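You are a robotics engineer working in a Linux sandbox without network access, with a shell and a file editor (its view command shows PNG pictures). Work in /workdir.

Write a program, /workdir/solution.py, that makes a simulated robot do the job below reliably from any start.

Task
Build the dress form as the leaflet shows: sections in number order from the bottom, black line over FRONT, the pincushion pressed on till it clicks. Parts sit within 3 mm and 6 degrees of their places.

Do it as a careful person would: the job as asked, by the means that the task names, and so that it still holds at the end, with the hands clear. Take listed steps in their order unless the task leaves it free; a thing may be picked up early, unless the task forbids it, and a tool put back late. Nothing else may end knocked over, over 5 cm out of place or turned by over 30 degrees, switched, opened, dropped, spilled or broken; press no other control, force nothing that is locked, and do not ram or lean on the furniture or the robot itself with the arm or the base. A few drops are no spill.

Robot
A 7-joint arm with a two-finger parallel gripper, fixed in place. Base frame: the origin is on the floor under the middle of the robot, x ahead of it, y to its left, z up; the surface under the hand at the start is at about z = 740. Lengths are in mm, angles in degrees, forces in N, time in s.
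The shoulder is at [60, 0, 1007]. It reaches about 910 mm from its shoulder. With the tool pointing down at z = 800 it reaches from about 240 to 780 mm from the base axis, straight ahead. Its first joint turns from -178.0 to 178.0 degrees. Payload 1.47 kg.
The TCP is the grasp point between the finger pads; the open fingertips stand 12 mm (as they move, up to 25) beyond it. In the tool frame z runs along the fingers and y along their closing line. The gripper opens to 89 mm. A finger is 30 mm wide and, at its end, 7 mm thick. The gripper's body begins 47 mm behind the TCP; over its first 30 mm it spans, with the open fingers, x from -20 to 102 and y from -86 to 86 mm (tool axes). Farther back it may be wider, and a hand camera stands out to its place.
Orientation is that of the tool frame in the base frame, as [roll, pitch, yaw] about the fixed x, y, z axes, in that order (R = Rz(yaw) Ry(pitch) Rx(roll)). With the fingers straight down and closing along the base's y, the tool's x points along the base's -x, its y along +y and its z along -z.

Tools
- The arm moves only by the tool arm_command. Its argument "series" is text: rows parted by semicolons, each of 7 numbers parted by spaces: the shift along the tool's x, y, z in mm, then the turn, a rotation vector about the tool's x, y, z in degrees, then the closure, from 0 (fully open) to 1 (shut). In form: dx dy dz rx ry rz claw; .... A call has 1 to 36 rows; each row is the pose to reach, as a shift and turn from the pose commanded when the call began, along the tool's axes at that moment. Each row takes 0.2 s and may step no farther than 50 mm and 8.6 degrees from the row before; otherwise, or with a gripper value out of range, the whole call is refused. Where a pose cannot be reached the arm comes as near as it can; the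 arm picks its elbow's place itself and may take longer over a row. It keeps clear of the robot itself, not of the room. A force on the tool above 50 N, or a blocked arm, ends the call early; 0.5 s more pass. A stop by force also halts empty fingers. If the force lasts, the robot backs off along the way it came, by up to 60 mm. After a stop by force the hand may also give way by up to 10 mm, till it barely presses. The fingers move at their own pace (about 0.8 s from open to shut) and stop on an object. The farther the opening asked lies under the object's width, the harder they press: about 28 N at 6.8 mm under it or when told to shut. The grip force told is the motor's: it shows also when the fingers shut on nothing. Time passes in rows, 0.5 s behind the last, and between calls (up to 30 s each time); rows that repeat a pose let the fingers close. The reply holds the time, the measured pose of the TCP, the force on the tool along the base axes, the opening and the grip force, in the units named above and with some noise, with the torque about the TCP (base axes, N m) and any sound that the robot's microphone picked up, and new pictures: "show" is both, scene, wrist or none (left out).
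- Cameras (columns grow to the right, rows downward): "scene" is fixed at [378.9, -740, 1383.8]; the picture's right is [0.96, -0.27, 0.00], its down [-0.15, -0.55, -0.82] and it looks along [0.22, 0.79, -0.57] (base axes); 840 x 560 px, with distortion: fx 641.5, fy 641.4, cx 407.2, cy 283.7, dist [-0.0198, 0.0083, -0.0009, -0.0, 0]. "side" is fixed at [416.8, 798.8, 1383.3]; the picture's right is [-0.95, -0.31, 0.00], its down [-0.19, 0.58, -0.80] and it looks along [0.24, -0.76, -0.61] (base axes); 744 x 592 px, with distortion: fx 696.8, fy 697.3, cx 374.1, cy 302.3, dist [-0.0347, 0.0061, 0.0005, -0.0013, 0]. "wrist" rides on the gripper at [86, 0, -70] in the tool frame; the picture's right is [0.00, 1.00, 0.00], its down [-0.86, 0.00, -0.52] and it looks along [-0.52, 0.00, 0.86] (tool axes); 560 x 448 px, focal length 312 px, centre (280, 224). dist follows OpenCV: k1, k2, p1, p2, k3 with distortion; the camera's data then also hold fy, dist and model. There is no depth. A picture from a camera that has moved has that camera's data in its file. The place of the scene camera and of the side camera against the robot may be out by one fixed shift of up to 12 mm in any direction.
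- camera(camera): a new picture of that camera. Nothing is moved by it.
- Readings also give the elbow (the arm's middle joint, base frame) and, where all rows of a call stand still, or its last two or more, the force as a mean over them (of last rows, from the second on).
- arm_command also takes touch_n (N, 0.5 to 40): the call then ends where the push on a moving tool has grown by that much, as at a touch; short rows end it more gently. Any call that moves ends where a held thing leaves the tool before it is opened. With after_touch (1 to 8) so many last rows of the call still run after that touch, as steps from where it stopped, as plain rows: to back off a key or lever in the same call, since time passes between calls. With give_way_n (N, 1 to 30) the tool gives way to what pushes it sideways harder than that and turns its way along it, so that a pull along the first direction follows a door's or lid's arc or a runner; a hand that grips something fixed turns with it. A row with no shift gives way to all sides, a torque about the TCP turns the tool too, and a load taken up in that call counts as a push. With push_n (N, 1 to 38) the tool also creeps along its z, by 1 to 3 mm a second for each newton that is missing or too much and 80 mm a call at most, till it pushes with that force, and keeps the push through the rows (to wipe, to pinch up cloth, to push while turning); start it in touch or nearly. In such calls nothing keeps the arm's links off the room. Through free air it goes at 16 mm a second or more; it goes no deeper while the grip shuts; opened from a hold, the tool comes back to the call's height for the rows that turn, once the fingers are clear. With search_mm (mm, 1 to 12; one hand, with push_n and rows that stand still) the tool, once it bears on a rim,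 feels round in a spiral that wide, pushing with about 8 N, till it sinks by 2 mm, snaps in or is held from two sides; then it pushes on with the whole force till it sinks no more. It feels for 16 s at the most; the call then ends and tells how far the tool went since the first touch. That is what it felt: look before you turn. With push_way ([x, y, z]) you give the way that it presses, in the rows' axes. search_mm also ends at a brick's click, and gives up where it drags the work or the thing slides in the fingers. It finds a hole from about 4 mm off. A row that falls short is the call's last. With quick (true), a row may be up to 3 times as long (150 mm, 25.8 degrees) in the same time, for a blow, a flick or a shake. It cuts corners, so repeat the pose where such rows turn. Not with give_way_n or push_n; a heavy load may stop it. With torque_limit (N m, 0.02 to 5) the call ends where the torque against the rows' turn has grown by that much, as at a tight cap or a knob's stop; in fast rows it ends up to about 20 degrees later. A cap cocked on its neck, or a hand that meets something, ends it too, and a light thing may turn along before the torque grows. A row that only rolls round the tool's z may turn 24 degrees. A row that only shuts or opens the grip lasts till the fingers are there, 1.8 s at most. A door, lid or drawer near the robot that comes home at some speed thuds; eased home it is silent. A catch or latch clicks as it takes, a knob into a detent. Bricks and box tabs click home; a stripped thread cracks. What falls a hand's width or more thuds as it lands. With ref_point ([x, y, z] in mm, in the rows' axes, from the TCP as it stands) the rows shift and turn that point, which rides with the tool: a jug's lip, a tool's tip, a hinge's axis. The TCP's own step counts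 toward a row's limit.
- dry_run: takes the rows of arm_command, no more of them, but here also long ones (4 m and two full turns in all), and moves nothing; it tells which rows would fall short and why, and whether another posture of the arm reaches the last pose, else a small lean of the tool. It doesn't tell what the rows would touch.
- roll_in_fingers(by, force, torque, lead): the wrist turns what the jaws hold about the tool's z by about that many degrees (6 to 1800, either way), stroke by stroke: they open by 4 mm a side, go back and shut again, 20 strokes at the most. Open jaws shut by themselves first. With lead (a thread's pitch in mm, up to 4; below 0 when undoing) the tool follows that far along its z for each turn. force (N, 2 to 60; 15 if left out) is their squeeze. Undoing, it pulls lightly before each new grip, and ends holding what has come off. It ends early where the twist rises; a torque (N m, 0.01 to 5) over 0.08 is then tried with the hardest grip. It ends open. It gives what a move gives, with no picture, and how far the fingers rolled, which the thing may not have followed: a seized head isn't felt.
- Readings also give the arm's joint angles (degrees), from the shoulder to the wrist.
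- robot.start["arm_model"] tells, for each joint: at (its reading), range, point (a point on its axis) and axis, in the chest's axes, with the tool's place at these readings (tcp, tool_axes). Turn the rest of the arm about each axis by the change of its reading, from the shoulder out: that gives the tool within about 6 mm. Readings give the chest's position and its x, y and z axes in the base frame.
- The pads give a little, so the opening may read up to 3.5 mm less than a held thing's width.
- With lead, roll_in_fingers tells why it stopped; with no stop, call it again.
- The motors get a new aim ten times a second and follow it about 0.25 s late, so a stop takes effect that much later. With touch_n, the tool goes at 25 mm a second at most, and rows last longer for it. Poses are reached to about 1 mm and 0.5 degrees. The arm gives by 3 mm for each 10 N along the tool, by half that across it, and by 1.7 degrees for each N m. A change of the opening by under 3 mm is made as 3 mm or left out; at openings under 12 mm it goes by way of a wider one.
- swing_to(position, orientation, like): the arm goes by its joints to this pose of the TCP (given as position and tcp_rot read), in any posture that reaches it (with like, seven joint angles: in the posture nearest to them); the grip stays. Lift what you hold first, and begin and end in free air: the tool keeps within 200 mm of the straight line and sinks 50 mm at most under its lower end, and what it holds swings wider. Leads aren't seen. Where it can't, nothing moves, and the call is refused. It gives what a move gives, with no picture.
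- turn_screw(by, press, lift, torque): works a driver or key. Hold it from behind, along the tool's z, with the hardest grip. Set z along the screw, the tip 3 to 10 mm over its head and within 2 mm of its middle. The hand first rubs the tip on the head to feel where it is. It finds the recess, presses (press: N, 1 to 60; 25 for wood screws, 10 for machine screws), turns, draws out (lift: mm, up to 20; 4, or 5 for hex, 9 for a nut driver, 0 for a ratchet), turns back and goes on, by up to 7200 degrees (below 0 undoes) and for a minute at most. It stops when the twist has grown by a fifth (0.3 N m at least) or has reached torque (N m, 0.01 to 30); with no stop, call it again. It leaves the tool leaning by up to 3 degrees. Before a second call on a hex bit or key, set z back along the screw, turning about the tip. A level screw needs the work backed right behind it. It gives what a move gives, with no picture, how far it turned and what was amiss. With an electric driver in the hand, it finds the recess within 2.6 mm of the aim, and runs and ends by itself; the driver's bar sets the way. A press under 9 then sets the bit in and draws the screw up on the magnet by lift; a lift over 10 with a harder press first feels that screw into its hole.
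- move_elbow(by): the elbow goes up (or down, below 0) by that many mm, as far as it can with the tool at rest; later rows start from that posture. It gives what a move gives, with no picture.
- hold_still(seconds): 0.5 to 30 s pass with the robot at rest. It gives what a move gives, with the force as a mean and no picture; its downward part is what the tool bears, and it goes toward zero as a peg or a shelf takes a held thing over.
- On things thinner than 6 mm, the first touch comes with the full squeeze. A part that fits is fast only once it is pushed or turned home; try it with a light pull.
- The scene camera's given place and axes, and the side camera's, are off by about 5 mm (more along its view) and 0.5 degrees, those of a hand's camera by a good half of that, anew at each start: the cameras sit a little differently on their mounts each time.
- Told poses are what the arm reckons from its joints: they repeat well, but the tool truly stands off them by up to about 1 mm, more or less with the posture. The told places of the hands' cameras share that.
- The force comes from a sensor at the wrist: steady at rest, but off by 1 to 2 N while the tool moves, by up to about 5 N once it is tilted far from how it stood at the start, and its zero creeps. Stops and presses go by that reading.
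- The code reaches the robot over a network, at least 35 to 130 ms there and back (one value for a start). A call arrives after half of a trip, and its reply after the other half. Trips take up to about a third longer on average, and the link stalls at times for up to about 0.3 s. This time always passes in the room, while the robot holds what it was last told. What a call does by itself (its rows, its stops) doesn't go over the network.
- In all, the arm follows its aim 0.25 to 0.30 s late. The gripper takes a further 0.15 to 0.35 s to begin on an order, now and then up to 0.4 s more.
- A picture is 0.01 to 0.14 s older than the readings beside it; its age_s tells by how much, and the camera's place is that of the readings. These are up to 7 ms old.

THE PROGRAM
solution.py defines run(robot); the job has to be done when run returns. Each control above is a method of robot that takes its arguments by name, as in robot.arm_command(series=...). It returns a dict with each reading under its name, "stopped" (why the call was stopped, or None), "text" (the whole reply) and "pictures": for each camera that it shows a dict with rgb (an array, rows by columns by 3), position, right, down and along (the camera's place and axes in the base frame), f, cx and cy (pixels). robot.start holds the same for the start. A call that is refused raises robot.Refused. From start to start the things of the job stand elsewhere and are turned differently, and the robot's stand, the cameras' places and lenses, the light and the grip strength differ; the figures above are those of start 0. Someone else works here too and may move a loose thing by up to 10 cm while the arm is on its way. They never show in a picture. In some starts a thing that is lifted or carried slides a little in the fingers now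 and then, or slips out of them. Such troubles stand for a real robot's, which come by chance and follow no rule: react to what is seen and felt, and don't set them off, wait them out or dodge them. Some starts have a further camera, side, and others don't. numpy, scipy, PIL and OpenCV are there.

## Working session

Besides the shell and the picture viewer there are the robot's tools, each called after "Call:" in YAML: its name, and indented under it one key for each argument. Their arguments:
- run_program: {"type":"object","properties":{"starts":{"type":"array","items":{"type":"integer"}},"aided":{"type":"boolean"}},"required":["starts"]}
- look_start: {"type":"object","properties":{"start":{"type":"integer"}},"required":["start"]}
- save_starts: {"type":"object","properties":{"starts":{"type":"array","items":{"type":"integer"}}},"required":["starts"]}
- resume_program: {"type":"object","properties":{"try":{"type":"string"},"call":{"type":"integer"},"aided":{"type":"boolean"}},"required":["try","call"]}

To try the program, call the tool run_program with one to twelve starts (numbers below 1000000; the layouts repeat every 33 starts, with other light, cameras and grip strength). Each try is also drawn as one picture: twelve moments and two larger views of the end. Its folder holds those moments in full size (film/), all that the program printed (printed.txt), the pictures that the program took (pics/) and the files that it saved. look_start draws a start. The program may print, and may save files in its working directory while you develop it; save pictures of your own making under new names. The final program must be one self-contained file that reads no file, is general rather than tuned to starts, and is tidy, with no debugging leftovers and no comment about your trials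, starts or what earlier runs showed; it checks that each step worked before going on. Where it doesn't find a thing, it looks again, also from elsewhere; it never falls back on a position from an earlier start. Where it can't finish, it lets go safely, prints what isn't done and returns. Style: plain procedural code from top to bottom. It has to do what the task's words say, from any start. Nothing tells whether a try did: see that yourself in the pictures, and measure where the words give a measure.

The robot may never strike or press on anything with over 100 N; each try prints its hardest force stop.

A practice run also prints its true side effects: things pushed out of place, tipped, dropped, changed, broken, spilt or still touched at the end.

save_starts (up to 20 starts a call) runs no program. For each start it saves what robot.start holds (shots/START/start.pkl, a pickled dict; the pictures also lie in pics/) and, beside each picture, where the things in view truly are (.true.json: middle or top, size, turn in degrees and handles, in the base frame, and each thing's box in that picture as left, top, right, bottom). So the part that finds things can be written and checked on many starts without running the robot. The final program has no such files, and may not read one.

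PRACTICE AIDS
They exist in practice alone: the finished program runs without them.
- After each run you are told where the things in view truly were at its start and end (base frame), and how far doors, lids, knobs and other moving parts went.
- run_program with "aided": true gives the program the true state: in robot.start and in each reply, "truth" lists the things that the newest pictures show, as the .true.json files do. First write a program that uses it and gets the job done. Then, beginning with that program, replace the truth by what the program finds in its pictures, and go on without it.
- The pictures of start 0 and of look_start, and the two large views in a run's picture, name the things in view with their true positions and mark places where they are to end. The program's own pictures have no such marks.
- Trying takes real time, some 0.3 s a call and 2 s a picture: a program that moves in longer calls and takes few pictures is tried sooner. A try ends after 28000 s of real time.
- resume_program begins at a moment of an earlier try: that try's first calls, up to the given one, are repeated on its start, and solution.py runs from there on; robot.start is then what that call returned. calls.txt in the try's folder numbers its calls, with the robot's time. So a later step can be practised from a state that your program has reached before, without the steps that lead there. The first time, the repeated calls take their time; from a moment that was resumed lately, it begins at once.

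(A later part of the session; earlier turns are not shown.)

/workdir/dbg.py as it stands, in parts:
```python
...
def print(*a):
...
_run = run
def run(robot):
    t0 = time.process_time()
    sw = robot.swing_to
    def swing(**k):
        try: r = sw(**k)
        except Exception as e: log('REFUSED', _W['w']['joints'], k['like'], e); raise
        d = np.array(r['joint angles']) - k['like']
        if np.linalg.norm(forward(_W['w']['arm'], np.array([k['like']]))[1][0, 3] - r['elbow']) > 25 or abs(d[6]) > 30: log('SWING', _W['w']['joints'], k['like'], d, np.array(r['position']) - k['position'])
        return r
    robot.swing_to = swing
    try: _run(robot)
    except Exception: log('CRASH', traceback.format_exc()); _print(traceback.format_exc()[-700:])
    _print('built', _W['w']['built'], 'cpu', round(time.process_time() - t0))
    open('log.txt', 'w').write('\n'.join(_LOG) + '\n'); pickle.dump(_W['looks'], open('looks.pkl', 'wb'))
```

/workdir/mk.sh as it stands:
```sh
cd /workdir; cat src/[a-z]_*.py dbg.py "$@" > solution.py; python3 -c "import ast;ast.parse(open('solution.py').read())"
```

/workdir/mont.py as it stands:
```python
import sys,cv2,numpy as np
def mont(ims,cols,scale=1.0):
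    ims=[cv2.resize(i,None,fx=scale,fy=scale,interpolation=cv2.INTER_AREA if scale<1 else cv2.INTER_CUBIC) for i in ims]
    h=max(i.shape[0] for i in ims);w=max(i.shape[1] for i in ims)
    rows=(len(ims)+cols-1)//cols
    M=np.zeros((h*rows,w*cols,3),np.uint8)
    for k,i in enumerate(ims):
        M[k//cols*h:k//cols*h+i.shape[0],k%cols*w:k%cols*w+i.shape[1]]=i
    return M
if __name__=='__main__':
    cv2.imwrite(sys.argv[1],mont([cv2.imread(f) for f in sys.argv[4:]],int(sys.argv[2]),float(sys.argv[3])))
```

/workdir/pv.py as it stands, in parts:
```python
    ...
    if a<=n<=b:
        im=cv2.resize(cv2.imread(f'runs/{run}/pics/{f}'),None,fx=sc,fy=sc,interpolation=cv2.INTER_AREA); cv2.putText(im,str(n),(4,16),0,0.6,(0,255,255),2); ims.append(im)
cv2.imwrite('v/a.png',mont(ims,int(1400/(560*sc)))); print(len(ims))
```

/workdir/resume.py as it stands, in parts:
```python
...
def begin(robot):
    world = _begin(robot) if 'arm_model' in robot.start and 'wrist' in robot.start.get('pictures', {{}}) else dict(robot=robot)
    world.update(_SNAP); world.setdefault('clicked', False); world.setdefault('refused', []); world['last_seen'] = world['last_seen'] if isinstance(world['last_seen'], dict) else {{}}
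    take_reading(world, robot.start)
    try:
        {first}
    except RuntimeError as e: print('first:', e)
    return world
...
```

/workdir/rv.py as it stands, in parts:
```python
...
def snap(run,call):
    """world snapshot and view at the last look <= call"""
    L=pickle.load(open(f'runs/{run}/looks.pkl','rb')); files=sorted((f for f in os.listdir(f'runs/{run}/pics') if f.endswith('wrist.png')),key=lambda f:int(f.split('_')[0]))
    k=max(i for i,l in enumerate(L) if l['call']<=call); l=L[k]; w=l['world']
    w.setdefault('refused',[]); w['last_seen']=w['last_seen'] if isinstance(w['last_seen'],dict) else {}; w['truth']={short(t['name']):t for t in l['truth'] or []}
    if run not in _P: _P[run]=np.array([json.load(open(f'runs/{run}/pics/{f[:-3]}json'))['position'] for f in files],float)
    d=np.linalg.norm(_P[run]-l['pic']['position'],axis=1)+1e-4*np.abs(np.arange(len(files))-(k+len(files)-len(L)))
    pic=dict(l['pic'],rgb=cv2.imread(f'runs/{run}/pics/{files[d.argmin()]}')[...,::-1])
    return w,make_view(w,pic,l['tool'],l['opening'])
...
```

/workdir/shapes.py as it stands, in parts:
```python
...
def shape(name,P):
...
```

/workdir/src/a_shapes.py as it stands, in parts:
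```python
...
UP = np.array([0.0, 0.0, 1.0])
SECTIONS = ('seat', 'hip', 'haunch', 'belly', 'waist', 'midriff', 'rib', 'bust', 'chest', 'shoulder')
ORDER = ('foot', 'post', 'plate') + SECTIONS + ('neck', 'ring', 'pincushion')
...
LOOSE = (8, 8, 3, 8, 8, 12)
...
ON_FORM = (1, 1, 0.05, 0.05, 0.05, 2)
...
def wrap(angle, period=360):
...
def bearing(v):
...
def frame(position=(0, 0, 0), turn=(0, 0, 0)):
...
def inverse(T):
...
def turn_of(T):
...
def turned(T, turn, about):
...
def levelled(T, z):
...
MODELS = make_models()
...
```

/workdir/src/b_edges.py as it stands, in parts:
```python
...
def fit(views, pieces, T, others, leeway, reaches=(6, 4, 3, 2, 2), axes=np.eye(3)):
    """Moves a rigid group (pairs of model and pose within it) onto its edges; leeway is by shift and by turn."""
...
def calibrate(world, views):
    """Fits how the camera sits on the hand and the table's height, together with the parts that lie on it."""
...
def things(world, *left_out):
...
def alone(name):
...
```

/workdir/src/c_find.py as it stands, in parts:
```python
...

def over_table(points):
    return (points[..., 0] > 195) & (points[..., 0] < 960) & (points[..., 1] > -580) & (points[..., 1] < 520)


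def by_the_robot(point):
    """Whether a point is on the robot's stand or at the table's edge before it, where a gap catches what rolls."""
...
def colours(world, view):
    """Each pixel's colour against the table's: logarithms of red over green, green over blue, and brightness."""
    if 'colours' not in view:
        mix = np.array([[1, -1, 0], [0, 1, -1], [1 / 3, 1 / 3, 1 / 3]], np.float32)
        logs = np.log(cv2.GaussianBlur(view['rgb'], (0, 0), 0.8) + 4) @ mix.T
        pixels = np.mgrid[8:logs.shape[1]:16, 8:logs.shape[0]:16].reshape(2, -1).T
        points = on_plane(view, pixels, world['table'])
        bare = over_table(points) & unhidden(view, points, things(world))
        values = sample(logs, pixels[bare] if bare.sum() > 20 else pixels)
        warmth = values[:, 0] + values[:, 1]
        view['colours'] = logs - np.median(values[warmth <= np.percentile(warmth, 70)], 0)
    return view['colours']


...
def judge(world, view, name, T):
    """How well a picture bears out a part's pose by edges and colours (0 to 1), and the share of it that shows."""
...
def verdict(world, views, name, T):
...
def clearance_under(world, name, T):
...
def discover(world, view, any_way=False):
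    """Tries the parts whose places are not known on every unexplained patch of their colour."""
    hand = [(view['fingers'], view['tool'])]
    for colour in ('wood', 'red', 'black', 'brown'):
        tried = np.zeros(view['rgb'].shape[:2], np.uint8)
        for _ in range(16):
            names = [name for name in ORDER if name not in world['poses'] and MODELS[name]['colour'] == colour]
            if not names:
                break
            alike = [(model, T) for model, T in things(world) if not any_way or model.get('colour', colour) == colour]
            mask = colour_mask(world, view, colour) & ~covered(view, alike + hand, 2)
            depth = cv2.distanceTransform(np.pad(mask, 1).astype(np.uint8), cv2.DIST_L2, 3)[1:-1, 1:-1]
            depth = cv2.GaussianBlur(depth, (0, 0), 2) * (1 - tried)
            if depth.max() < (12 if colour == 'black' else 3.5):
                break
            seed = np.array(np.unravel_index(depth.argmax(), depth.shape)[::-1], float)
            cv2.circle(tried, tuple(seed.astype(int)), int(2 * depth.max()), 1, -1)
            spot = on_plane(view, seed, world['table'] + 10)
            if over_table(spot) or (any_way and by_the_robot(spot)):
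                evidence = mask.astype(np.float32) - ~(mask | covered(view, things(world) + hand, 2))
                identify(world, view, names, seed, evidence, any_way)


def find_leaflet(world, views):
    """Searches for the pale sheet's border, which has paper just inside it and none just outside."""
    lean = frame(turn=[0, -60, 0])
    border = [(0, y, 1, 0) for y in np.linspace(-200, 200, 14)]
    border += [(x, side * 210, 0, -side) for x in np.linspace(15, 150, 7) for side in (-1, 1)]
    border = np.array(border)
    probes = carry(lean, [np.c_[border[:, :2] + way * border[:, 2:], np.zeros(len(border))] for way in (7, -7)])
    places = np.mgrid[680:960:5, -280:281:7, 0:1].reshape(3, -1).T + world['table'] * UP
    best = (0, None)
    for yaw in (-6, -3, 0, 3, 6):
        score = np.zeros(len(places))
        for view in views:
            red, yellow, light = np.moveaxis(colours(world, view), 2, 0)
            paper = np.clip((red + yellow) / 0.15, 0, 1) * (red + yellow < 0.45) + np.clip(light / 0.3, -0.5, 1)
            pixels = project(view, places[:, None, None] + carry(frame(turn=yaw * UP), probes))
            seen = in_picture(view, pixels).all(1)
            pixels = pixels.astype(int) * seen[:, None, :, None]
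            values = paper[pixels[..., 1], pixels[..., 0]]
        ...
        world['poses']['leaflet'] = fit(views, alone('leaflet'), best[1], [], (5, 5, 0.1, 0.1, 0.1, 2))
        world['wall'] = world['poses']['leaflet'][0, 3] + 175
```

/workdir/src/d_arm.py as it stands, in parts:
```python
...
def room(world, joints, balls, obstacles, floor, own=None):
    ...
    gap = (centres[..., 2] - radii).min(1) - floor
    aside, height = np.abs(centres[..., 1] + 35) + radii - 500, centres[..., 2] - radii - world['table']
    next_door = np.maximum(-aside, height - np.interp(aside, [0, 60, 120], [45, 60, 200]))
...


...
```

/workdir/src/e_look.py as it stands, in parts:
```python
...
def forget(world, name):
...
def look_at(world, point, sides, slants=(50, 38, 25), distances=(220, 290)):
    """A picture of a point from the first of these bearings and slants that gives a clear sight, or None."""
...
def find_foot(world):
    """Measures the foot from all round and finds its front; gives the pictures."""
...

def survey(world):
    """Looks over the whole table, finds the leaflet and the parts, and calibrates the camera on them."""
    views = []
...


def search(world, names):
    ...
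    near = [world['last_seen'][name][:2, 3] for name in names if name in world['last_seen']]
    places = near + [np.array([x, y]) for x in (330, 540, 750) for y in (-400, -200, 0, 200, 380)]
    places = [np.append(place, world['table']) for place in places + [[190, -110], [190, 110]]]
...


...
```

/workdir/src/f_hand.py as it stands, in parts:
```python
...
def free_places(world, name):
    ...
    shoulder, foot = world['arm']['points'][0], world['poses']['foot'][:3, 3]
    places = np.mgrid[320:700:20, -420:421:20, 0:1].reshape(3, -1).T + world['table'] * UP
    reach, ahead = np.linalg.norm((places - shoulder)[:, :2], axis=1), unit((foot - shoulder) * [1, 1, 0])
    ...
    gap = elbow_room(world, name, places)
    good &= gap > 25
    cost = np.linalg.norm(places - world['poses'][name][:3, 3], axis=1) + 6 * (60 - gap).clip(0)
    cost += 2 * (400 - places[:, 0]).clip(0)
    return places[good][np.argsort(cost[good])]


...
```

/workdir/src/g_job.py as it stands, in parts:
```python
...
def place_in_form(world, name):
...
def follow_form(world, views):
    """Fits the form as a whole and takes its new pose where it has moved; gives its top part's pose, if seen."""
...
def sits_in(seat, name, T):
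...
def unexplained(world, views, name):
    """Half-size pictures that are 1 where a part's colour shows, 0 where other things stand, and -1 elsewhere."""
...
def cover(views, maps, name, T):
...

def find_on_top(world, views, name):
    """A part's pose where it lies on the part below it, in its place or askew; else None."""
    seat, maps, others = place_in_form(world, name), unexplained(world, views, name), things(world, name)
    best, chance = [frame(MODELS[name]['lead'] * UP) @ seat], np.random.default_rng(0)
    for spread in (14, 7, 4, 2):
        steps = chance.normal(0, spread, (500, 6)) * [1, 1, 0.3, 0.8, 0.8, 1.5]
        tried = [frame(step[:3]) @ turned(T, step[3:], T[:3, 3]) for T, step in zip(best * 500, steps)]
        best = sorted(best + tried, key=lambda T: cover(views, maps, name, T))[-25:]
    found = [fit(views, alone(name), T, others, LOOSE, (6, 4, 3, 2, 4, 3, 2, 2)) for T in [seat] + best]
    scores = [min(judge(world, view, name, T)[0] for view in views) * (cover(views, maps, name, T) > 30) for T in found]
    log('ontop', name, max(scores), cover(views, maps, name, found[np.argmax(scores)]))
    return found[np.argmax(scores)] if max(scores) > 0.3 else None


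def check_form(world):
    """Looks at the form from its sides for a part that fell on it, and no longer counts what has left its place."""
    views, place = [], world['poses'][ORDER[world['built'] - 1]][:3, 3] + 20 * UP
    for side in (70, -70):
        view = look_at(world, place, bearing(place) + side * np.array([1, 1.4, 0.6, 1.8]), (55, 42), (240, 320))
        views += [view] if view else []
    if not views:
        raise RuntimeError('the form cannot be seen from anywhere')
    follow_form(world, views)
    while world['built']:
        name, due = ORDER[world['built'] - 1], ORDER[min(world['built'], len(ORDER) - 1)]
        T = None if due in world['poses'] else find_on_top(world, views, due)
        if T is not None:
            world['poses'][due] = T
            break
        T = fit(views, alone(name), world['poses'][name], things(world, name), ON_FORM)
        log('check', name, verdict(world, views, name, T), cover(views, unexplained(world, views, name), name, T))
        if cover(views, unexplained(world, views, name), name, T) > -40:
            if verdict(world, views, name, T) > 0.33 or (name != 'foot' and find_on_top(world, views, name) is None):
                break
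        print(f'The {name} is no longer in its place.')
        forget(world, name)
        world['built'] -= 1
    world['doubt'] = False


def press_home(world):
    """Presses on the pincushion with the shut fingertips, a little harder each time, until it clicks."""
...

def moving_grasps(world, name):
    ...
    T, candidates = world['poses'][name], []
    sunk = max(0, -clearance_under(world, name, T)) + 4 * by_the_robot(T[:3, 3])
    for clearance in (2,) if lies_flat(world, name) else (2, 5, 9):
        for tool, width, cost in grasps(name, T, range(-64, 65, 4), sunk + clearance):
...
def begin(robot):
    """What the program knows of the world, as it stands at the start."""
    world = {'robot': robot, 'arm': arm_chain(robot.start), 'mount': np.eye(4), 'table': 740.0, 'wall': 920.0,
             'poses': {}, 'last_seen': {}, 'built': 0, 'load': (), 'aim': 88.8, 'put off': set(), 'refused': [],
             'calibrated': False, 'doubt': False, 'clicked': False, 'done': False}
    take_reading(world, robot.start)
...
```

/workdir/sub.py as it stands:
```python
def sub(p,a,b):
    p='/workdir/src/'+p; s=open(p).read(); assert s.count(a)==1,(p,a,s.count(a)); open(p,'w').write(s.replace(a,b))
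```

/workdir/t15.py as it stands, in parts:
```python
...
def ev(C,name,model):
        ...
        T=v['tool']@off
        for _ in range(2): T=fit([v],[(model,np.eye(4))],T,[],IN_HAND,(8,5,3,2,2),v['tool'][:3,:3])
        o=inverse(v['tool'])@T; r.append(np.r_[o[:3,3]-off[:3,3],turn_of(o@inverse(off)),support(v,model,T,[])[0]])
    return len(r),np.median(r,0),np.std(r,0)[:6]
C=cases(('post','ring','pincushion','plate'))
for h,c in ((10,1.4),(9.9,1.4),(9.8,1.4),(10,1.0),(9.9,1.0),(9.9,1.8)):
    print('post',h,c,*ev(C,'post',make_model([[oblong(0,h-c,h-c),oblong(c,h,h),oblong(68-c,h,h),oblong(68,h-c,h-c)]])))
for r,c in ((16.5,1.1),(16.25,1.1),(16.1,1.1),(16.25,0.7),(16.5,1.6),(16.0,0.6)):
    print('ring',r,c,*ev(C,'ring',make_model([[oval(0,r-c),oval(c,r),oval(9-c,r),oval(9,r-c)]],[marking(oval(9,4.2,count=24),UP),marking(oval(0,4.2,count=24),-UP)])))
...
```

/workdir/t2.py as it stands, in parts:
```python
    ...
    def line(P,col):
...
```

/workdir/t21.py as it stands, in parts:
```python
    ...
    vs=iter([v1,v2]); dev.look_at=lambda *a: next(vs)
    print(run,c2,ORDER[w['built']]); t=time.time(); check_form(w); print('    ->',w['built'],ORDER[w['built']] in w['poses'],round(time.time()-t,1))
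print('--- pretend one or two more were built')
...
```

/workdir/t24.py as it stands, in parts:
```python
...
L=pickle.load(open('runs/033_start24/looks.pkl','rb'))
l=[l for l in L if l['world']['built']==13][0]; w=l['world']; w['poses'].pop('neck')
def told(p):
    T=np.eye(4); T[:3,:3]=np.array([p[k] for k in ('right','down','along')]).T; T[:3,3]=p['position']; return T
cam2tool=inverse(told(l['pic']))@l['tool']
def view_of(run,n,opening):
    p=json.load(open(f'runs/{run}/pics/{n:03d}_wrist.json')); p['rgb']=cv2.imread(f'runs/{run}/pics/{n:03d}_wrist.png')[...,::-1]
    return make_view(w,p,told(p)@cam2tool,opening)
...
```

View /workdir/v/a.png

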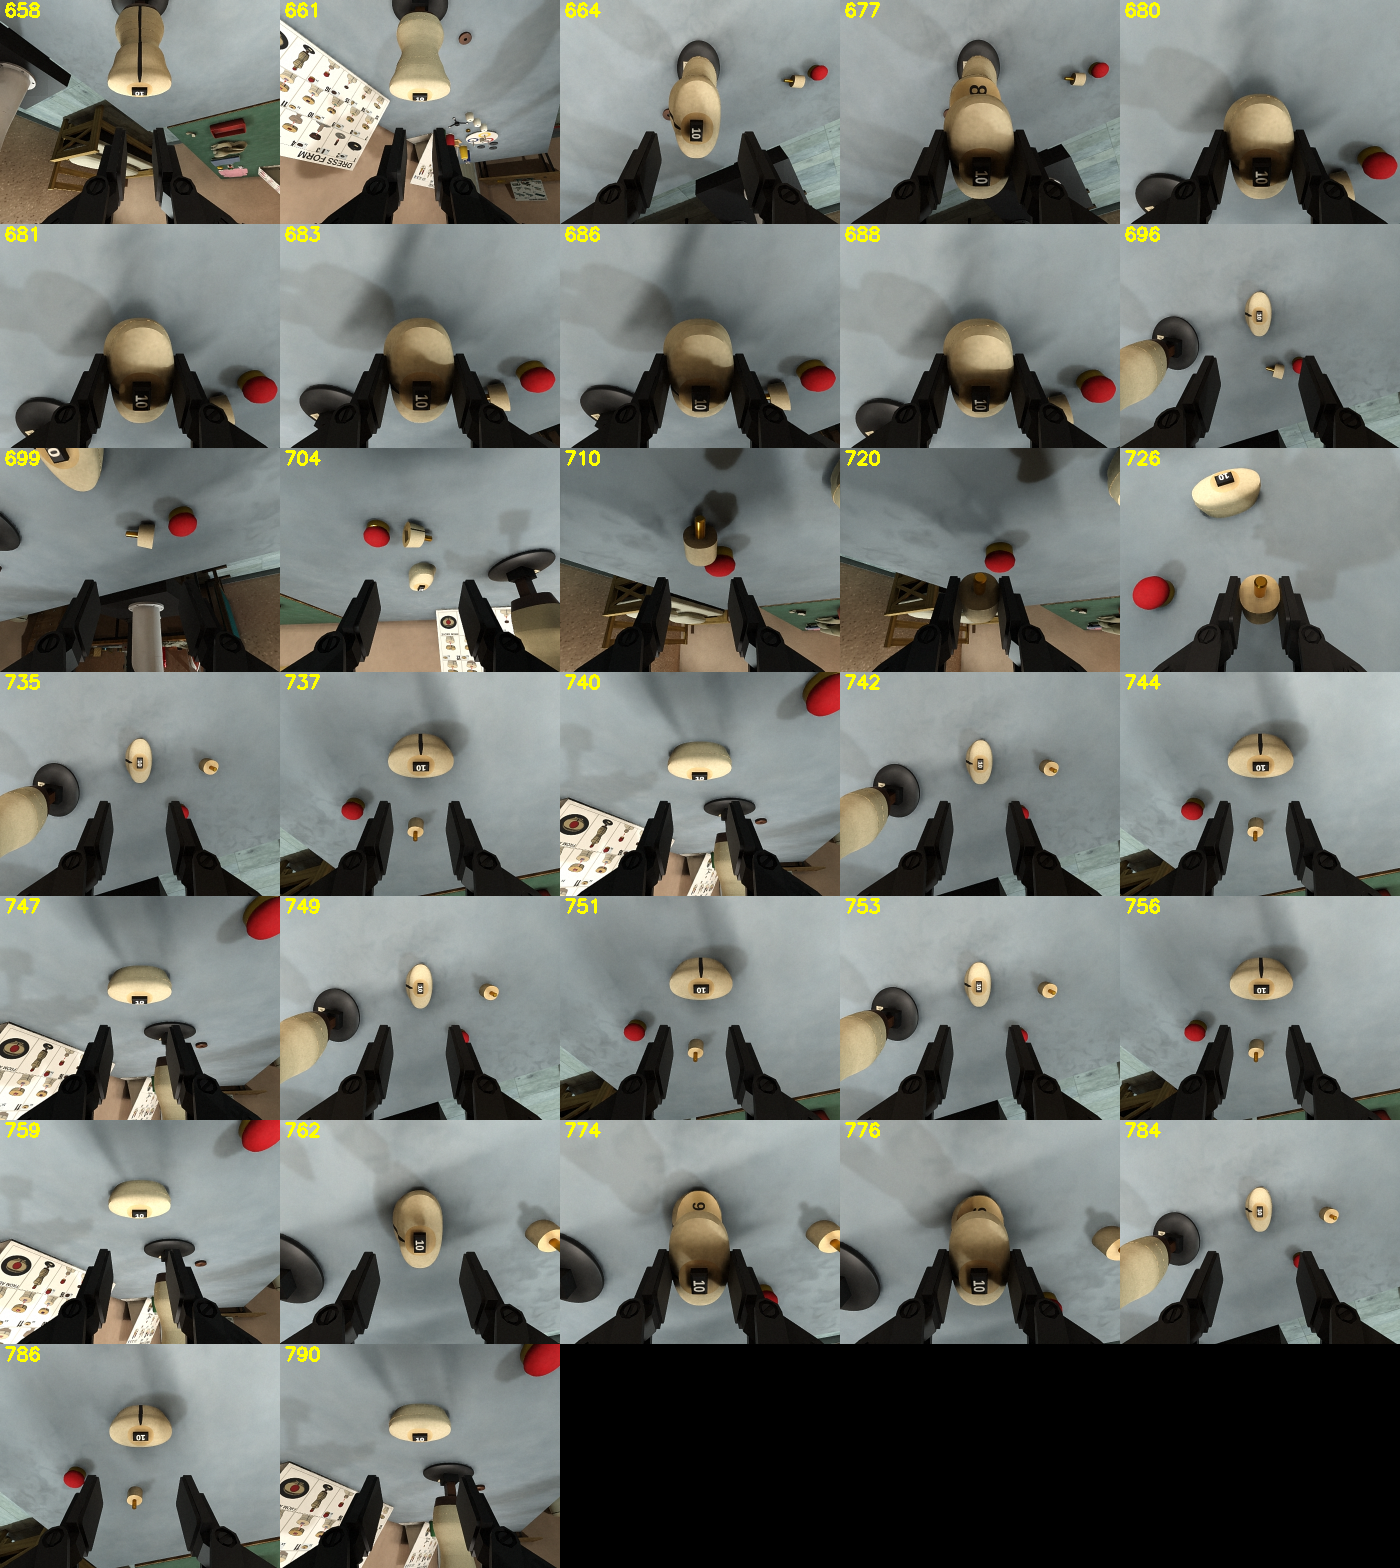

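```bash
cd /workdir; cat > top.py <<'EOF'
import sys,os,cv2,json,numpy as np
from mont import mont
def top(run):
    X,Y=np.mgrid[1050:100:-4,950:-950:-4]; P=np.stack([X,Y,np.full(X.shape,741)],-1).astype(float)
    out=np.zeros(X.shape+(3,),np.uint8); best=np.zeros(X.shape)
    fs=sorted((int(f.split('_')[0]),f) for f in os.listdir(f'runs/{run}/pics') if f.endswith('.png'))
    fs=[f for n,f in fs if n==0 and 'wrist' not in f]+[f for n,f in fs if 'wrist' in f][1:17]
    for f in fs:
        j=json.load(open(f'runs/{run}/pics/{f[:-3]}json')); im=cv2.imread(f'runs/{run}/pics/{f}')
        L=(P-j['position'])@np.array([j['right'],j['down'],j['along']]).T
        u=j['cx']+j['f']*L[...,0]/L[...,2].clip(1); v=j['cy']+j['f']*L[...,1]/L[...,2].clip(1)
        ok=(u>0)&(v>0)&(u<im.shape[1]-1)&(v<(im.shape[0]-1 if 'wrist' not in f else 240))&(L[...,2]>0)
        q=ok*(j['position'][2]-741)/np.linalg.norm(L,axis=2)*(1 if 'wrist' in f else 0.5)
        m=q>best; out[m]=cv2.remap(im,u.astype(np.float32),v.astype(np.float32),1)[m]; best[m]=q[m]
    for y in range(-800,801,200): cv2.line(out,((950-y)//4,225),((950-y)//4,237),(0,255,255),1); cv2.putText(out,str(y),((950-y)//4-12,222),0,0.35,(0,255,255),1)
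    cv2.putText(out,run,(3,12),0,0.45,(0,255,255),1)
    return out
cv2.imwrite('v/a.png',mont([top(r) for r in sys.argv[1:]],3))
EOF
python3 top.py 032_start20 032_start21 032_start22 032_start23 032_start24 032_start25 031_start72 031_start73 031_start80 031_start83 029_start68 030_start69 028_start52 019_start42 019_start43
```

```text
(no output)
```

View /workdir/v/a.png

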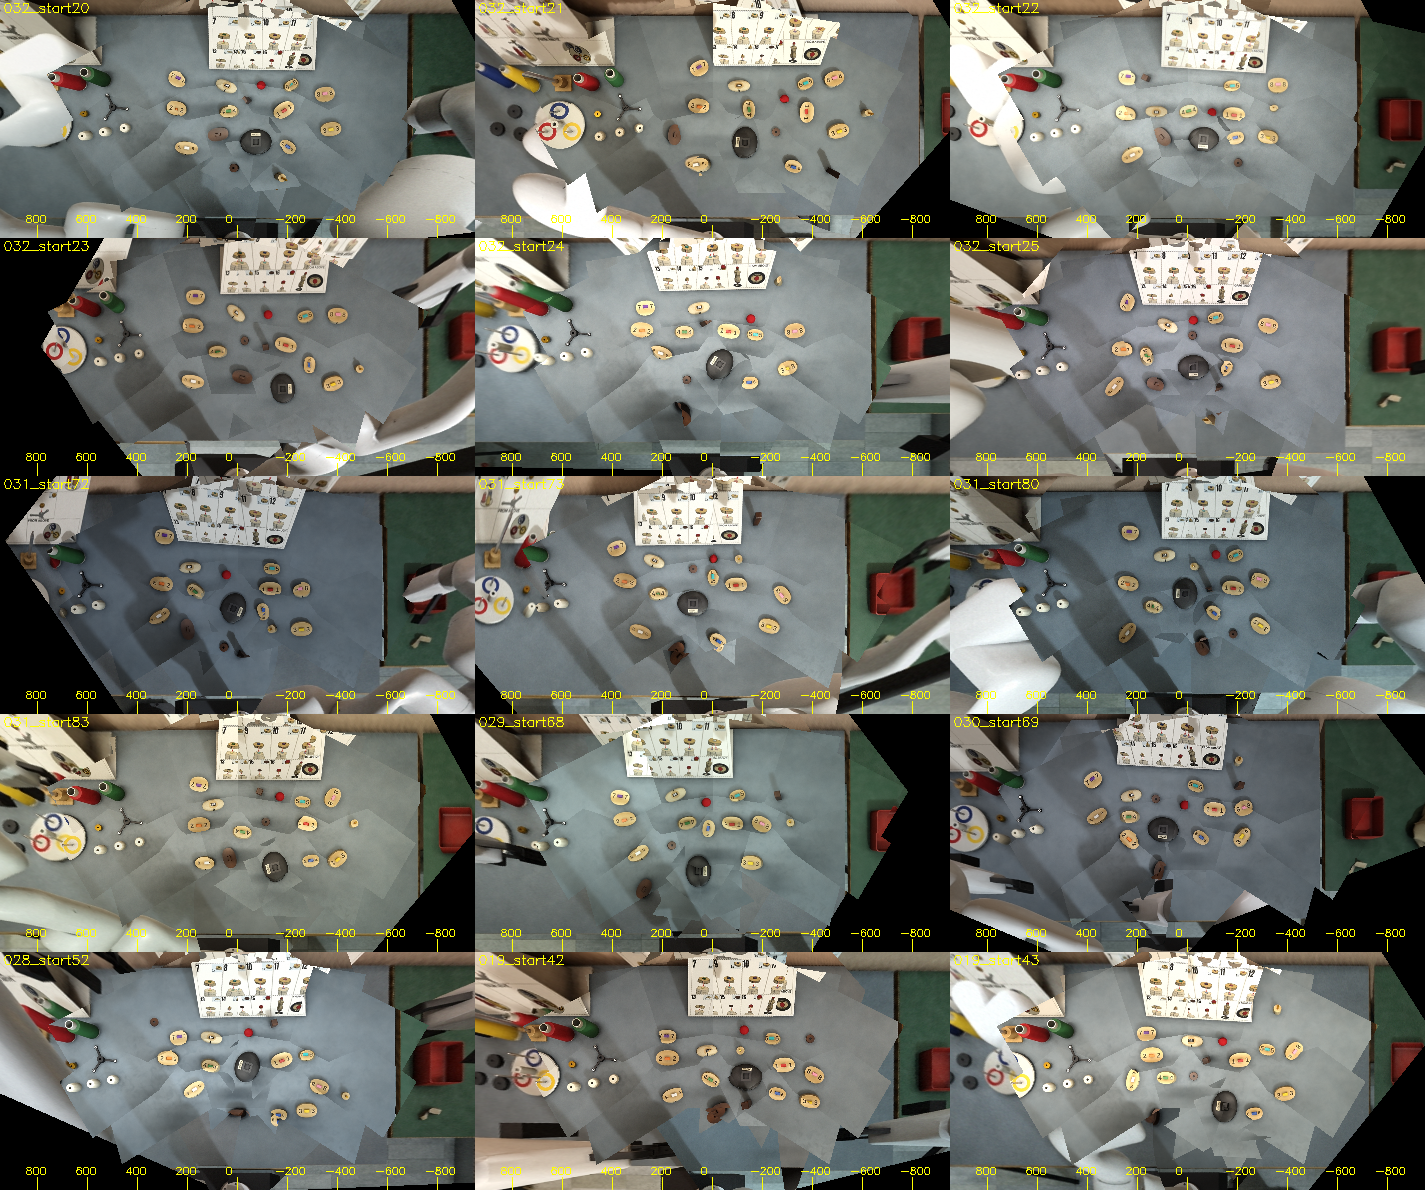

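```bash
cd /workdir; python3 - <<'EOF'
from sub import sub
sub('c_find.py','''def over_table(points):
    return (points[..., 0] > 195) & (points[..., 0] < 960) & (points[..., 1] > -580) & (points[..., 1] < 520)
''','''def beside_the_work(world, points):
    """How far points lie to the left or right of the work area, which is centred on the parts as first found."""
    return np.abs(points[..., 1] - world['centre'] + 60) - 530


def over_table(world, points):
    return (points[..., 0] > 195) & (points[..., 0] < 960) & (beside_the_work(world, points) < 0)
''')
sub('c_find.py',"bare = over_table(points) &","bare = over_table(world, points) &")
sub('c_find.py',"if over_table(spot) or","if over_table(world, spot) or")
sub('c_find.py',"np.mgrid[680:960:5, -280:281:7, 0:1]","np.mgrid[680:960:5, -378:379:7, 0:1]")
sub('c_find.py','''        world['wall'] = world['poses']['leaflet'][0, 3] + 175
''','''        world['wall'], world['centre'] = world['poses']['leaflet'][:2, 3] + [175, 0]
''')
sub('d_arm.py',"aside, height = np.abs(centres[..., 1] + 35) + radii - 500, centres[..., 2] - radii - world['table']","aside, height = beside_the_work(world, centres) + radii, centres[..., 2] - radii - world['table']")
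sub('e_look.py','''    for view in views:
        discover(world, view)
    calibrate(world, views)
    views += find_foot(world)
''','''    for _ in range(2):
        for view in views:
            discover(world, view)
        centre_on_sections(world)
    calibrate(world, views)
    views += find_foot(world)
''')
sub('e_look.py','''def survey(world):
''','''def centre_on_sections(world):
    """Centres the work area on the sections, and drops what was taken for a part but belongs to a job next door."""
    across = [T[1, 3] for name, T in world['poses'].items() if name in SECTIONS]
    if len(across) > 7:
        world['centre'] = np.mean(across)
    world['poses'] = {name: T for name, T in world['poses'].items() if beside_the_work(world, T[:3, 3]) < 0}


def survey(world):
''')
sub('e_look.py',"[np.array([x, y]) for x in (330, 540, 750) for y in (-400, -200, 0, 200, 380)]","[[x, world['centre'] + y] for x in (330, 540, 750) for y in (-440, -240, -40, 160, 340)]")
sub('f_hand.py',"np.mgrid[320:700:20, -420:421:20, 0:1]","np.mgrid[320:700:20, -520:521:20, 0:1]")
sub('f_hand.py',"    good &= gap > 25\n","    good &= (gap > 25) & (beside_the_work(world, places) < -90)\n")
sub('g_job.py',"""'table': 740.0, 'wall': 920.0,
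             'poses': {}, 'last_seen': {}, 'built': 0, 'load': (), 'aim': 88.8, 'put off': set(), 'refused': [],
             'calibrated': False, 'doubt': False, 'clicked': False, 'done': False}""","""'table': 740.0, 'wall': 920.0,
             'centre': 0.0, 'poses': {}, 'last_seen': {}, 'built': 0, 'load': (), 'aim': 88.8, 'put off': set(),
             'refused': [], 'calibrated': False, 'doubt': False, 'clicked': False, 'done': False}""")
# the check of the form
sub('g_job.py','''    scores = [min(judge(world, view, name, T)[0] for view in views) * (cover(views, maps, name, T) > 30) for T in found]
''','''    scores = [min(judge(world, view, name, T)[0] for view in views) for T in found]
''')
sub('g_job.py',"return found[np.argmax(scores)] if max(scores) > 0.3 else None","return found[np.argmax(scores)] if max(scores) > 0.42 else None")
sub('g_job.py','''        if T is not None:
            world['poses'][due] = T
            break
''','''        if T is not None:
            seat, period = place_in_form(world, due), MODELS[due]['period']
            world['poses'][due] = T
            if sits_in(seat, due, T) and not (period and abs(wrap(turn_of(inverse(seat) @ T)[2], period)) > 3.5):
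                world['poses'][due] = levelled(T, seat[2, 3])
                world['built'] += 1
            break
''')
sub('g_job.py','''        if cover(views, unexplained(world, views, name), name, T) > -40:
            if verdict(world, views, name, T) > 0.33 or (name != 'foot' and find_on_top(world, views, name) is None):
                break
''','''        if verdict(world, views, name, T) > 0.4:
            break
        filled = name != 'foot' and cover(views, unexplained(world, views, name), name, T) > -40
        if filled and find_on_top(world, views, name) is None:
            break
''')
sub('g_job.py','''    sunk = max(0, -clearance_under(world, name, T)) + 4 * by_the_robot(T[:3, 3])
''','''    under = clearance_under(world, name, T)
    sunk = max(0, -under) + 4 * (under > 30 or by_the_robot(T[:3, 3]))
''')
EOF
sed -i "s/w.setdefault('refused',\[\]);/w.setdefault('refused',[]); w.setdefault('centre',0.);/" rv.py; sed -i "s/w\['poses'\].pop('neck')/w['poses'].pop('neck'); w['centre']=0./" t24.py; sed -i "s/world.setdefault('clicked', False);/world.setdefault('clicked', False); world.setdefault('centre', 0.);/" resume.py
sed -i "s/ORDER\[w\['built'\]\] in w/ORDER[min(15,w['built'])] in w/" t21.py
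python3 t24.py | head -5; python3 t21.py | grep -v form | cut -c1-80 | tr '\n' '|' | sed 's/|029/\n029/g; s/  */ /g; s/\(\.[0-9][0-9]\)[0-9]*/\1/g'
```

```text
[((np.float64(0.543794081348866), np.float64(1.0)), (np.float64(0.543794081348866), np.float64(1.0))), ((np.float64(0.546243177300093), np.float64(1.0)), (np.float64(0.546243177300093), np.float64(1.0)))]
    form shoulder 0.6323165588965576 [0.14 0.06] 0.6159627706856771 [-0.27 -0.23] 0.43195394986416036
    ontop neck 0.2169693581947255 -103.25
    check shoulder 0.6097816541864254 -69.25
13 [[1. 0. 0. 0.]
029_start68 503 waist| ontop waist 0.78 812.25| -> 7 True 2.1
029_start66 236 plate| ontop plate 0.05 -862.75| check post 0.83 715.75| -> 2 False 1.7
029_start66 450 haunch| ontop haunch 0.61 582.75| -> 6 True 2.2
029_start66 558 belly| ontop belly 0.29 -232.0| check haunch 0.58 521.75| -> 6 False 2.1
029_start66 833 chest| ontop chest 0.68 670.75| -> 12 True 2.2
029_start66 973 neck| ontop neck 0.24 -70.5| check shoulder 0.53 73.25| -> 13 False 1.9
029_start67 241 plate| ontop plate 0.06 -446.5| check post 0.66 694.5| -> 2 False 1.5
029_start67 531 midriff| ontop midriff 0.63 615.5| -> 9 True 2.0
029_start67 889 ring| ontop ring 0.00 -101.5| check neck 0.67 338.0| -> 14 False 1.6
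029_start68 131 post| ontop post 0.02 -241.0| check foot 0.74 3655.0| -> 1 False 1.4
029_start68 359 haunch| ontop haunch 0.75 728.75| -> 6 True 2.1|--- pretend one or two more were built
029_start68 503 really 7| check waist 0.19 134.75| ontop waist 0.78 812.25|The waist is no longer in its place.| ontop waist 0.78 812.25| -> 7 True
029_start66 236 really 2| check plate 0.01 -1533.0|The plate is no longer in its place.| ontop plate 0.06 -821.25| check post 0.83 716.5| -> 2 False
029_start66 558 really 6| check belly 0.29 -259.25|The belly is no longer in its place.| ontop belly 0.29 -231.5| check haunch 0.58 521.75| -> 6 False
029_start66 973 really 13| check neck 0.08 -442.5|The neck is no longer in its place.| ontop neck 0.24 -70.5| check shoulder 0.53 73.25| -> 13 False
029_start67 889 really 14| check ring 0.00 -159.5|The ring is no longer in its place.| ontop ring 0.00 -101.5| check neck 0.67 338.0| -> 14 False
029_start68 131 really 1| check post 0.00 -671.0|The post is no longer in its place.| ontop post 0.02 -228.0| check foot 0.74 3654.5| -> 1 False|
```

```bash
cd /workdir; cat > t25.py <<'EOF'
from rv import *
import dev, multiprocessing
S=[]
def log(*a):
    if a[0]=='ontop': S.append(a[2])
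dev.log=log
cases=[]
for d in sorted(glob.glob('runs/0[123]*_start*')):
    if int(d[5:8])<16 or not os.path.exists(d+'/looks.pkl'): continue
    L=pickle.load(open(d+'/looks.pkl','rb'))
    for a,b in zip(L,L[1:]):
        if a['world']['doubt'] and b['world']['doubt'] and not a['world']['load'] and a['world']['built']==b['world']['built']>0 and b['call']-a['call']<9 and b['truth']: cases.append((d[5:],a['call'],b['call']))
def one(c):
    run,c1,c2=c
    w,v2=snap(run,c2); _,v1=snap(run,c1); views=[v1,v2]; b=w['built']
    if b>15: return None
    follow_form(w,views); top,due=ORDER[b-1],ORDER[b]
    t=w['truth'].get(due); on=bool(t and t['centre'][2]>w['poses'][top][2,3]+5 and np.linalg.norm(np.array(t['centre'][:2])-w['poses'][top][:2,3])<50)
    w['poses'].pop(due,None)
    vt=verdict(w,views,top,fit(views,alone(top),w['poses'][top],things(w,top),ON_FORM))
    find_on_top(w,views,due); sd=S[-1]
    seat=fit(views,alone(due),place_in_form(w,due),things(w),ON_FORM); vd=verdict(w,views,due,seat)
    st=vb=0
    if b>1 and not on:
        w['poses'].pop(top); find_on_top(w,views,top); st=S[-1]; bl=ORDER[b-2]
        vb=verdict(w,views,bl,fit(views,alone(bl),w['poses'][bl],things(w,bl),ON_FORM))
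    return (b,due,on,vt,sd,vd,st,vb,run)
if __name__=='__main__':
    R=[r for r in multiprocessing.Pool(2).map(one,cases) if r]; pickle.dump(R,open('t25.pkl','wb'))
    import itertools
    for (b,on),g in itertools.groupby(sorted(R,key=lambda r:(r[0],r[2])),key=lambda r:(r[0],r[2])):
        A=np.array([r[3:8] for r in g],float); f=lambda i:'%.2f-%.2f'%(A[:,i].min(),A[:,i].max())
        print(ORDER[b],'ON ' if on else 'off',len(A),'top',f(0),'due found',f(1),'due at seat',f(2),*([] if on else ['| top found',f(3),'below',f(4)]))
EOF
OMP_NUM_THREADS=1 timeout 570 python3 t25.py
```

```text
post off 48 top 0.57-0.86 due found 0.00-0.07 due at seat 0.00-0.05 | top found 0.00-0.00 below 0.00-0.00
post ON  2 top 0.69-0.71 due found 0.72-0.88 due at seat 0.20-0.75
plate off 14 top 0.53-0.84 due found 0.02-0.12 due at seat 0.02-0.06 | top found 0.54-0.86 below 0.37-0.78
plate ON  2 top 0.11-0.22 due found 0.79-0.80 due at seat 0.78-0.78
seat off 3 top 0.69-0.76 due found 0.01-0.04 due at seat 0.00-0.05 | top found 0.74-0.79 below 0.08-0.12
seat ON  1 top 0.13-0.13 due found 0.90-0.90 due at seat 0.31-0.31
hip off 9 top 0.66-0.83 due found 0.14-0.29 due at seat 0.21-0.30 | top found 0.69-0.85 below 0.05-0.11
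hip ON  1 top 0.25-0.25 due found 0.82-0.82 due at seat 0.11-0.11
haunch off 4 top 0.60-0.69 due found 0.23-0.32 due at seat 0.20-0.33 | top found 0.62-0.70 below 0.19-0.27
haunch ON  3 top 0.21-0.30 due found 0.61-0.87 due at seat 0.23-0.64
belly off 85 top 0.18-0.75 due found 0.00-0.38 due at seat 0.10-0.31 | top found 0.00-0.75 below 0.16-0.26
belly ON  1 top 0.23-0.23 due found 0.67-0.67 due at seat 0.67-0.67
waist off 7 top 0.52-0.67 due found 0.30-0.45 due at seat 0.17-0.29 | top found 0.54-0.73 below 0.19-0.26
waist ON  3 top 0.20-0.31 due found 0.60-0.81 due at seat 0.19-0.61
midriff off 4 top 0.53-0.70 due found 0.23-0.29 due at seat 0.17-0.23 | top found 0.62-0.69 below 0.23-0.25
midriff ON  1 top 0.22-0.22 due found 0.63-0.63 due at seat 0.58-0.58
rib off 4 top 0.61-0.74 due found 0.19-0.24 due at seat 0.17-0.19 | top found 0.66-0.73 below 0.17-0.22
rib ON  1 top 0.25-0.25 due found 0.77-0.77 due at seat 0.20-0.20
bust off 6 top 0.54-0.70 due found 0.15-0.29 due at seat 0.15-0.26 | top found 0.55-0.72 below 0.13-0.19
bust ON  1 top 0.24-0.24 due found 0.86-0.86 due at seat 0.21-0.21
chest off 4 top 0.57-0.76 due found 0.15-0.26 due at seat 0.16-0.31 | top found 0.65-0.78 below 0.17-0.21
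chest ON  3 top 0.18-0.22 due found 0.68-0.75 due at seat 0.13-0.56
shoulder off 8 top 0.49-0.67 due found 0.13-0.33 due at seat 0.16-0.28 | top found 0.62-0.73 below 0.15-0.26
shoulder ON  1 top 0.20-0.20 due found 0.36-0.36 due at seat 0.25-0.25
neck off 11 top 0.00-0.68 due found 0.00-0.31 due at seat 0.00-0.19 | top found 0.00-0.79 below 0.00-0.29
neck ON  2 top 0.31-0.35 due found 0.81-0.82 due at seat 0.13-0.25
ring off 6 top 0.59-0.77 due found 0.00-0.00 due at seat 0.00-0.00 | top found 0.58-0.82 below 0.37-0.41
ring ON  2 top 0.28-0.47 due found 0.75-0.82 due at seat 0.11-0.45
pincushion off 3 top 0.43-0.56 due found 0.02-0.20 due at seat 0.02-0.07 | top found 0.72-0.74 below 0.24-0.34
pincushion ON  2 top 0.09-0.13 due found 0.82-0.84 due at seat 0.78-0.80
```

```bash
cd /workdir; python3 - <<'EOF'
p='src/g_job.py'; s=open(p).read()
a=s.index("def find_on_top("); b=s.index("def press_home(")
s=s[:a]+'''def find_on_top(world, views, name):
    """The likeliest pose of a part on the part below it, in its place or askew, and how well that is borne out."""
    seat, maps, others = place_in_form(world, name), unexplained(world, views, name), things(world, name)
    best, chance = [frame(MODELS[name]['lead'] * UP) @ seat], np.random.default_rng(0)
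    for spread in (14, 7, 4, 2):
        steps = chance.normal(0, spread, (500, 6)) * [1, 1, 0.3, 0.8, 0.8, 1.5]
        tried = [frame(step[:3]) @ turned(T, step[3:], T[:3, 3]) for T, step in zip(best * 500, steps)]
        best = sorted(best + tried, key=lambda T: cover(views, maps, name, T))[-25:]
    found = [fit(views, alone(name), T, others, LOOSE, (6, 4, 3, 2, 4, 3, 2, 2)) for T in [seat] + best]
    scores = [min(judge(world, view, name, T)[0] for view in views) for T in found]
    log('ontop', name, max(scores), cover(views, maps, name, found[np.argmax(scores)]))
    return found[np.argmax(scores)], max(scores)


def fallen_on_top(world, views, bare):
    """Whether the part due next explains the pictures better than a bare top; if it sits well, it counts as built."""
    if world['built'] == len(ORDER) or ORDER[world['built']] in world['poses']:
        return False
    name = ORDER[world['built']]
    T, score = find_on_top(world, views, name)
    if score < np.clip(bare, 0.33, 0.6):
        return False
    seat, period = place_in_form(world, name), MODELS[name]['period']
    twist = wrap(turn_of(inverse(seat) @ T)[2], period) if period else 0
    world['poses'][name] = T
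    if score > 0.5 and sits_in(seat, name, T) and abs(twist) < 3.5:
        world['poses'][name] = levelled(T, seat[2, 3])
        world['built'] += 1
    return True


def check_form(world):
    """Looks at the form from its sides for a part that fell on it, and no longer counts what has left its place."""
    views, place = [], world['poses'][ORDER[world['built'] - 1]][:3, 3] + 20 * UP
    for side in (70, -70):
        view = look_at(world, place, bearing(place) + side * np.array([1, 1.4, 0.6, 1.8]), (55, 42), (240, 320))
        views += [view] if view else []
    if not views:
        raise RuntimeError('the form cannot be seen from anywhere')
    follow_form(world, views)
    for name in ORDER[:world['built']][::-1]:
        T = fit(views, alone(name), world['poses'][name], things(world, name), ON_FORM)
        bare = verdict(world, views, name, T)
        log('check', name, bare, cover(views, unexplained(world, views, name), name, T))
        if fallen_on_top(world, views, bare) or bare > 0.38:
            break
        filled = name != 'foot' and cover(views, unexplained(world, views, name), name, T) > -40
        if filled and find_on_top(world, views, name)[1] < 0.5:
            break
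        print(f'The {name} is no longer in its place.')
        forget(world, name)
        world['built'] -= 1
    world['doubt'] = False


'''+s[b:]
open(p,'w').write(s)
EOF
python3 - <<'EOF'
import pickle
R=pickle.load(open('/workdir/t25.pkl','rb'))
import collections
print(collections.Counter((r[1],r[2],r[8]) for r in R if (not r[2] and r[3]<0.45) or (r[2] and r[4]<0.5)))
EOF
python3 t24.py | head -5 | tail -4; python3 t21.py | grep -v form | cut -c1-80 | tr '\n' '|' | sed 's/|029/\n029/g; s/  */ /g; s/\(\.[0-9][0-9]\)[0-9]*/\1/g'
```

```text
Counter({('belly', False, '026_start18'): 74, ('neck', False, '026_start18'): 1, ('pincushion', False, '030_start70'): 1, ('shoulder', True, '030_start71'): 1})
    form shoulder 0.6323165588965576 [0.14 0.06] 0.6159627706856771 [-0.27 -0.23] 0.43195394986416036
    check shoulder 0.6097816541864254 -69.25
    ontop neck 0.2169693581947255 -103.25
13 [[1. 0. 0. 0.]
029_start68 503 waist| check belly 0.21 536.5| ontop waist 0.78 812.25| -> 7 True 2.0
029_start66 236 plate| check post 0.83 715.75| ontop plate 0.05 -862.75| -> 2 False 1.6
029_start66 450 haunch| check hip 0.21 774.5| ontop haunch 0.61 582.75| -> 6 True 2.1
029_start66 558 belly| check haunch 0.58 521.75| ontop belly 0.29 -232.0| -> 6 False 2.0
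029_start66 833 chest| check bust 0.17 725.75| ontop chest 0.68 670.75| -> 12 True 2.2
029_start66 973 neck| check shoulder 0.53 73.25| ontop neck 0.24 -70.5| -> 13 False 1.8
029_start67 241 plate| check post 0.66 694.5| ontop plate 0.06 -446.5| -> 2 False 1.4
029_start67 531 midriff| check waist 0.22 505.25| ontop midriff 0.63 615.5| -> 9 True 1.9
029_start67 889 ring| check neck 0.67 338.0| ontop ring 0.00 -101.5| -> 14 False 1.6
029_start68 131 post| check foot 0.74 3655.0| ontop post 0.02 -241.0| -> 1 False 1.2
029_start68 359 haunch| check hip 0.21 936.0| ontop haunch 0.75 728.75| -> 6 True 2.0|--- pretend one or two more were built
029_start68 503 really 7| check waist 0.19 134.75| ontop waist 0.78 812.25|The waist is no longer in its place.| check belly 0.21 536.5| ontop waist 0.78 812.25| -> 7 True
029_start66 236 really 2| check plate 0.01 -1533.0|The plate is no longer in its place.| check post 0.83 716.5| ontop plate 0.06 -821.25| -> 2 False
029_start66 558 really 6| check belly 0.29 -259.25|The belly is no longer in its place.| check haunch 0.58 521.75| ontop belly 0.29 -231.5| -> 6 False
029_start66 973 really 13| check neck 0.08 -442.5|The neck is no longer in its place.| check shoulder 0.53 73.25| ontop neck 0.24 -70.5| -> 13 False
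029_start67 889 really 14| check ring 0.00 -159.5|The ring is no longer in its place.| check neck 0.67 338.0| ontop ring 0.00 -101.5| -> 14 False
029_start68 131 really 1| check post 0.00 -671.0|The post is no longer in its place.| check foot 0.74 3654.5| ontop post 0.02 -228.0| -> 1 False|
```

```bash
cd /workdir; python3 - <<'EOF'
from sub import sub
sub('f_hand.py',"    good &= (gap > 25) & (beside_the_work(world, places) < -90)\n","    good &= (gap > 25) & (beside_the_work(world, places) < -90) & (places[:, 0] > world['wall'] - 650)\n")
sub('f_hand.py',"cost += 2 * (400 - places[:, 0]).clip(0)","cost += 2 * (world['wall'] - 560 - places[:, 0]).clip(0)")
EOF
sed -i "s/^def run(robot):/_survey = survey\ndef survey(world):\n    _survey(world); log('PRINT centre', world['centre'], world['wall'], world['table'], missing_parts(world) or '')\ndef run(robot):/" dbg.py; sh mk.sh
```

```text
(no output)
```

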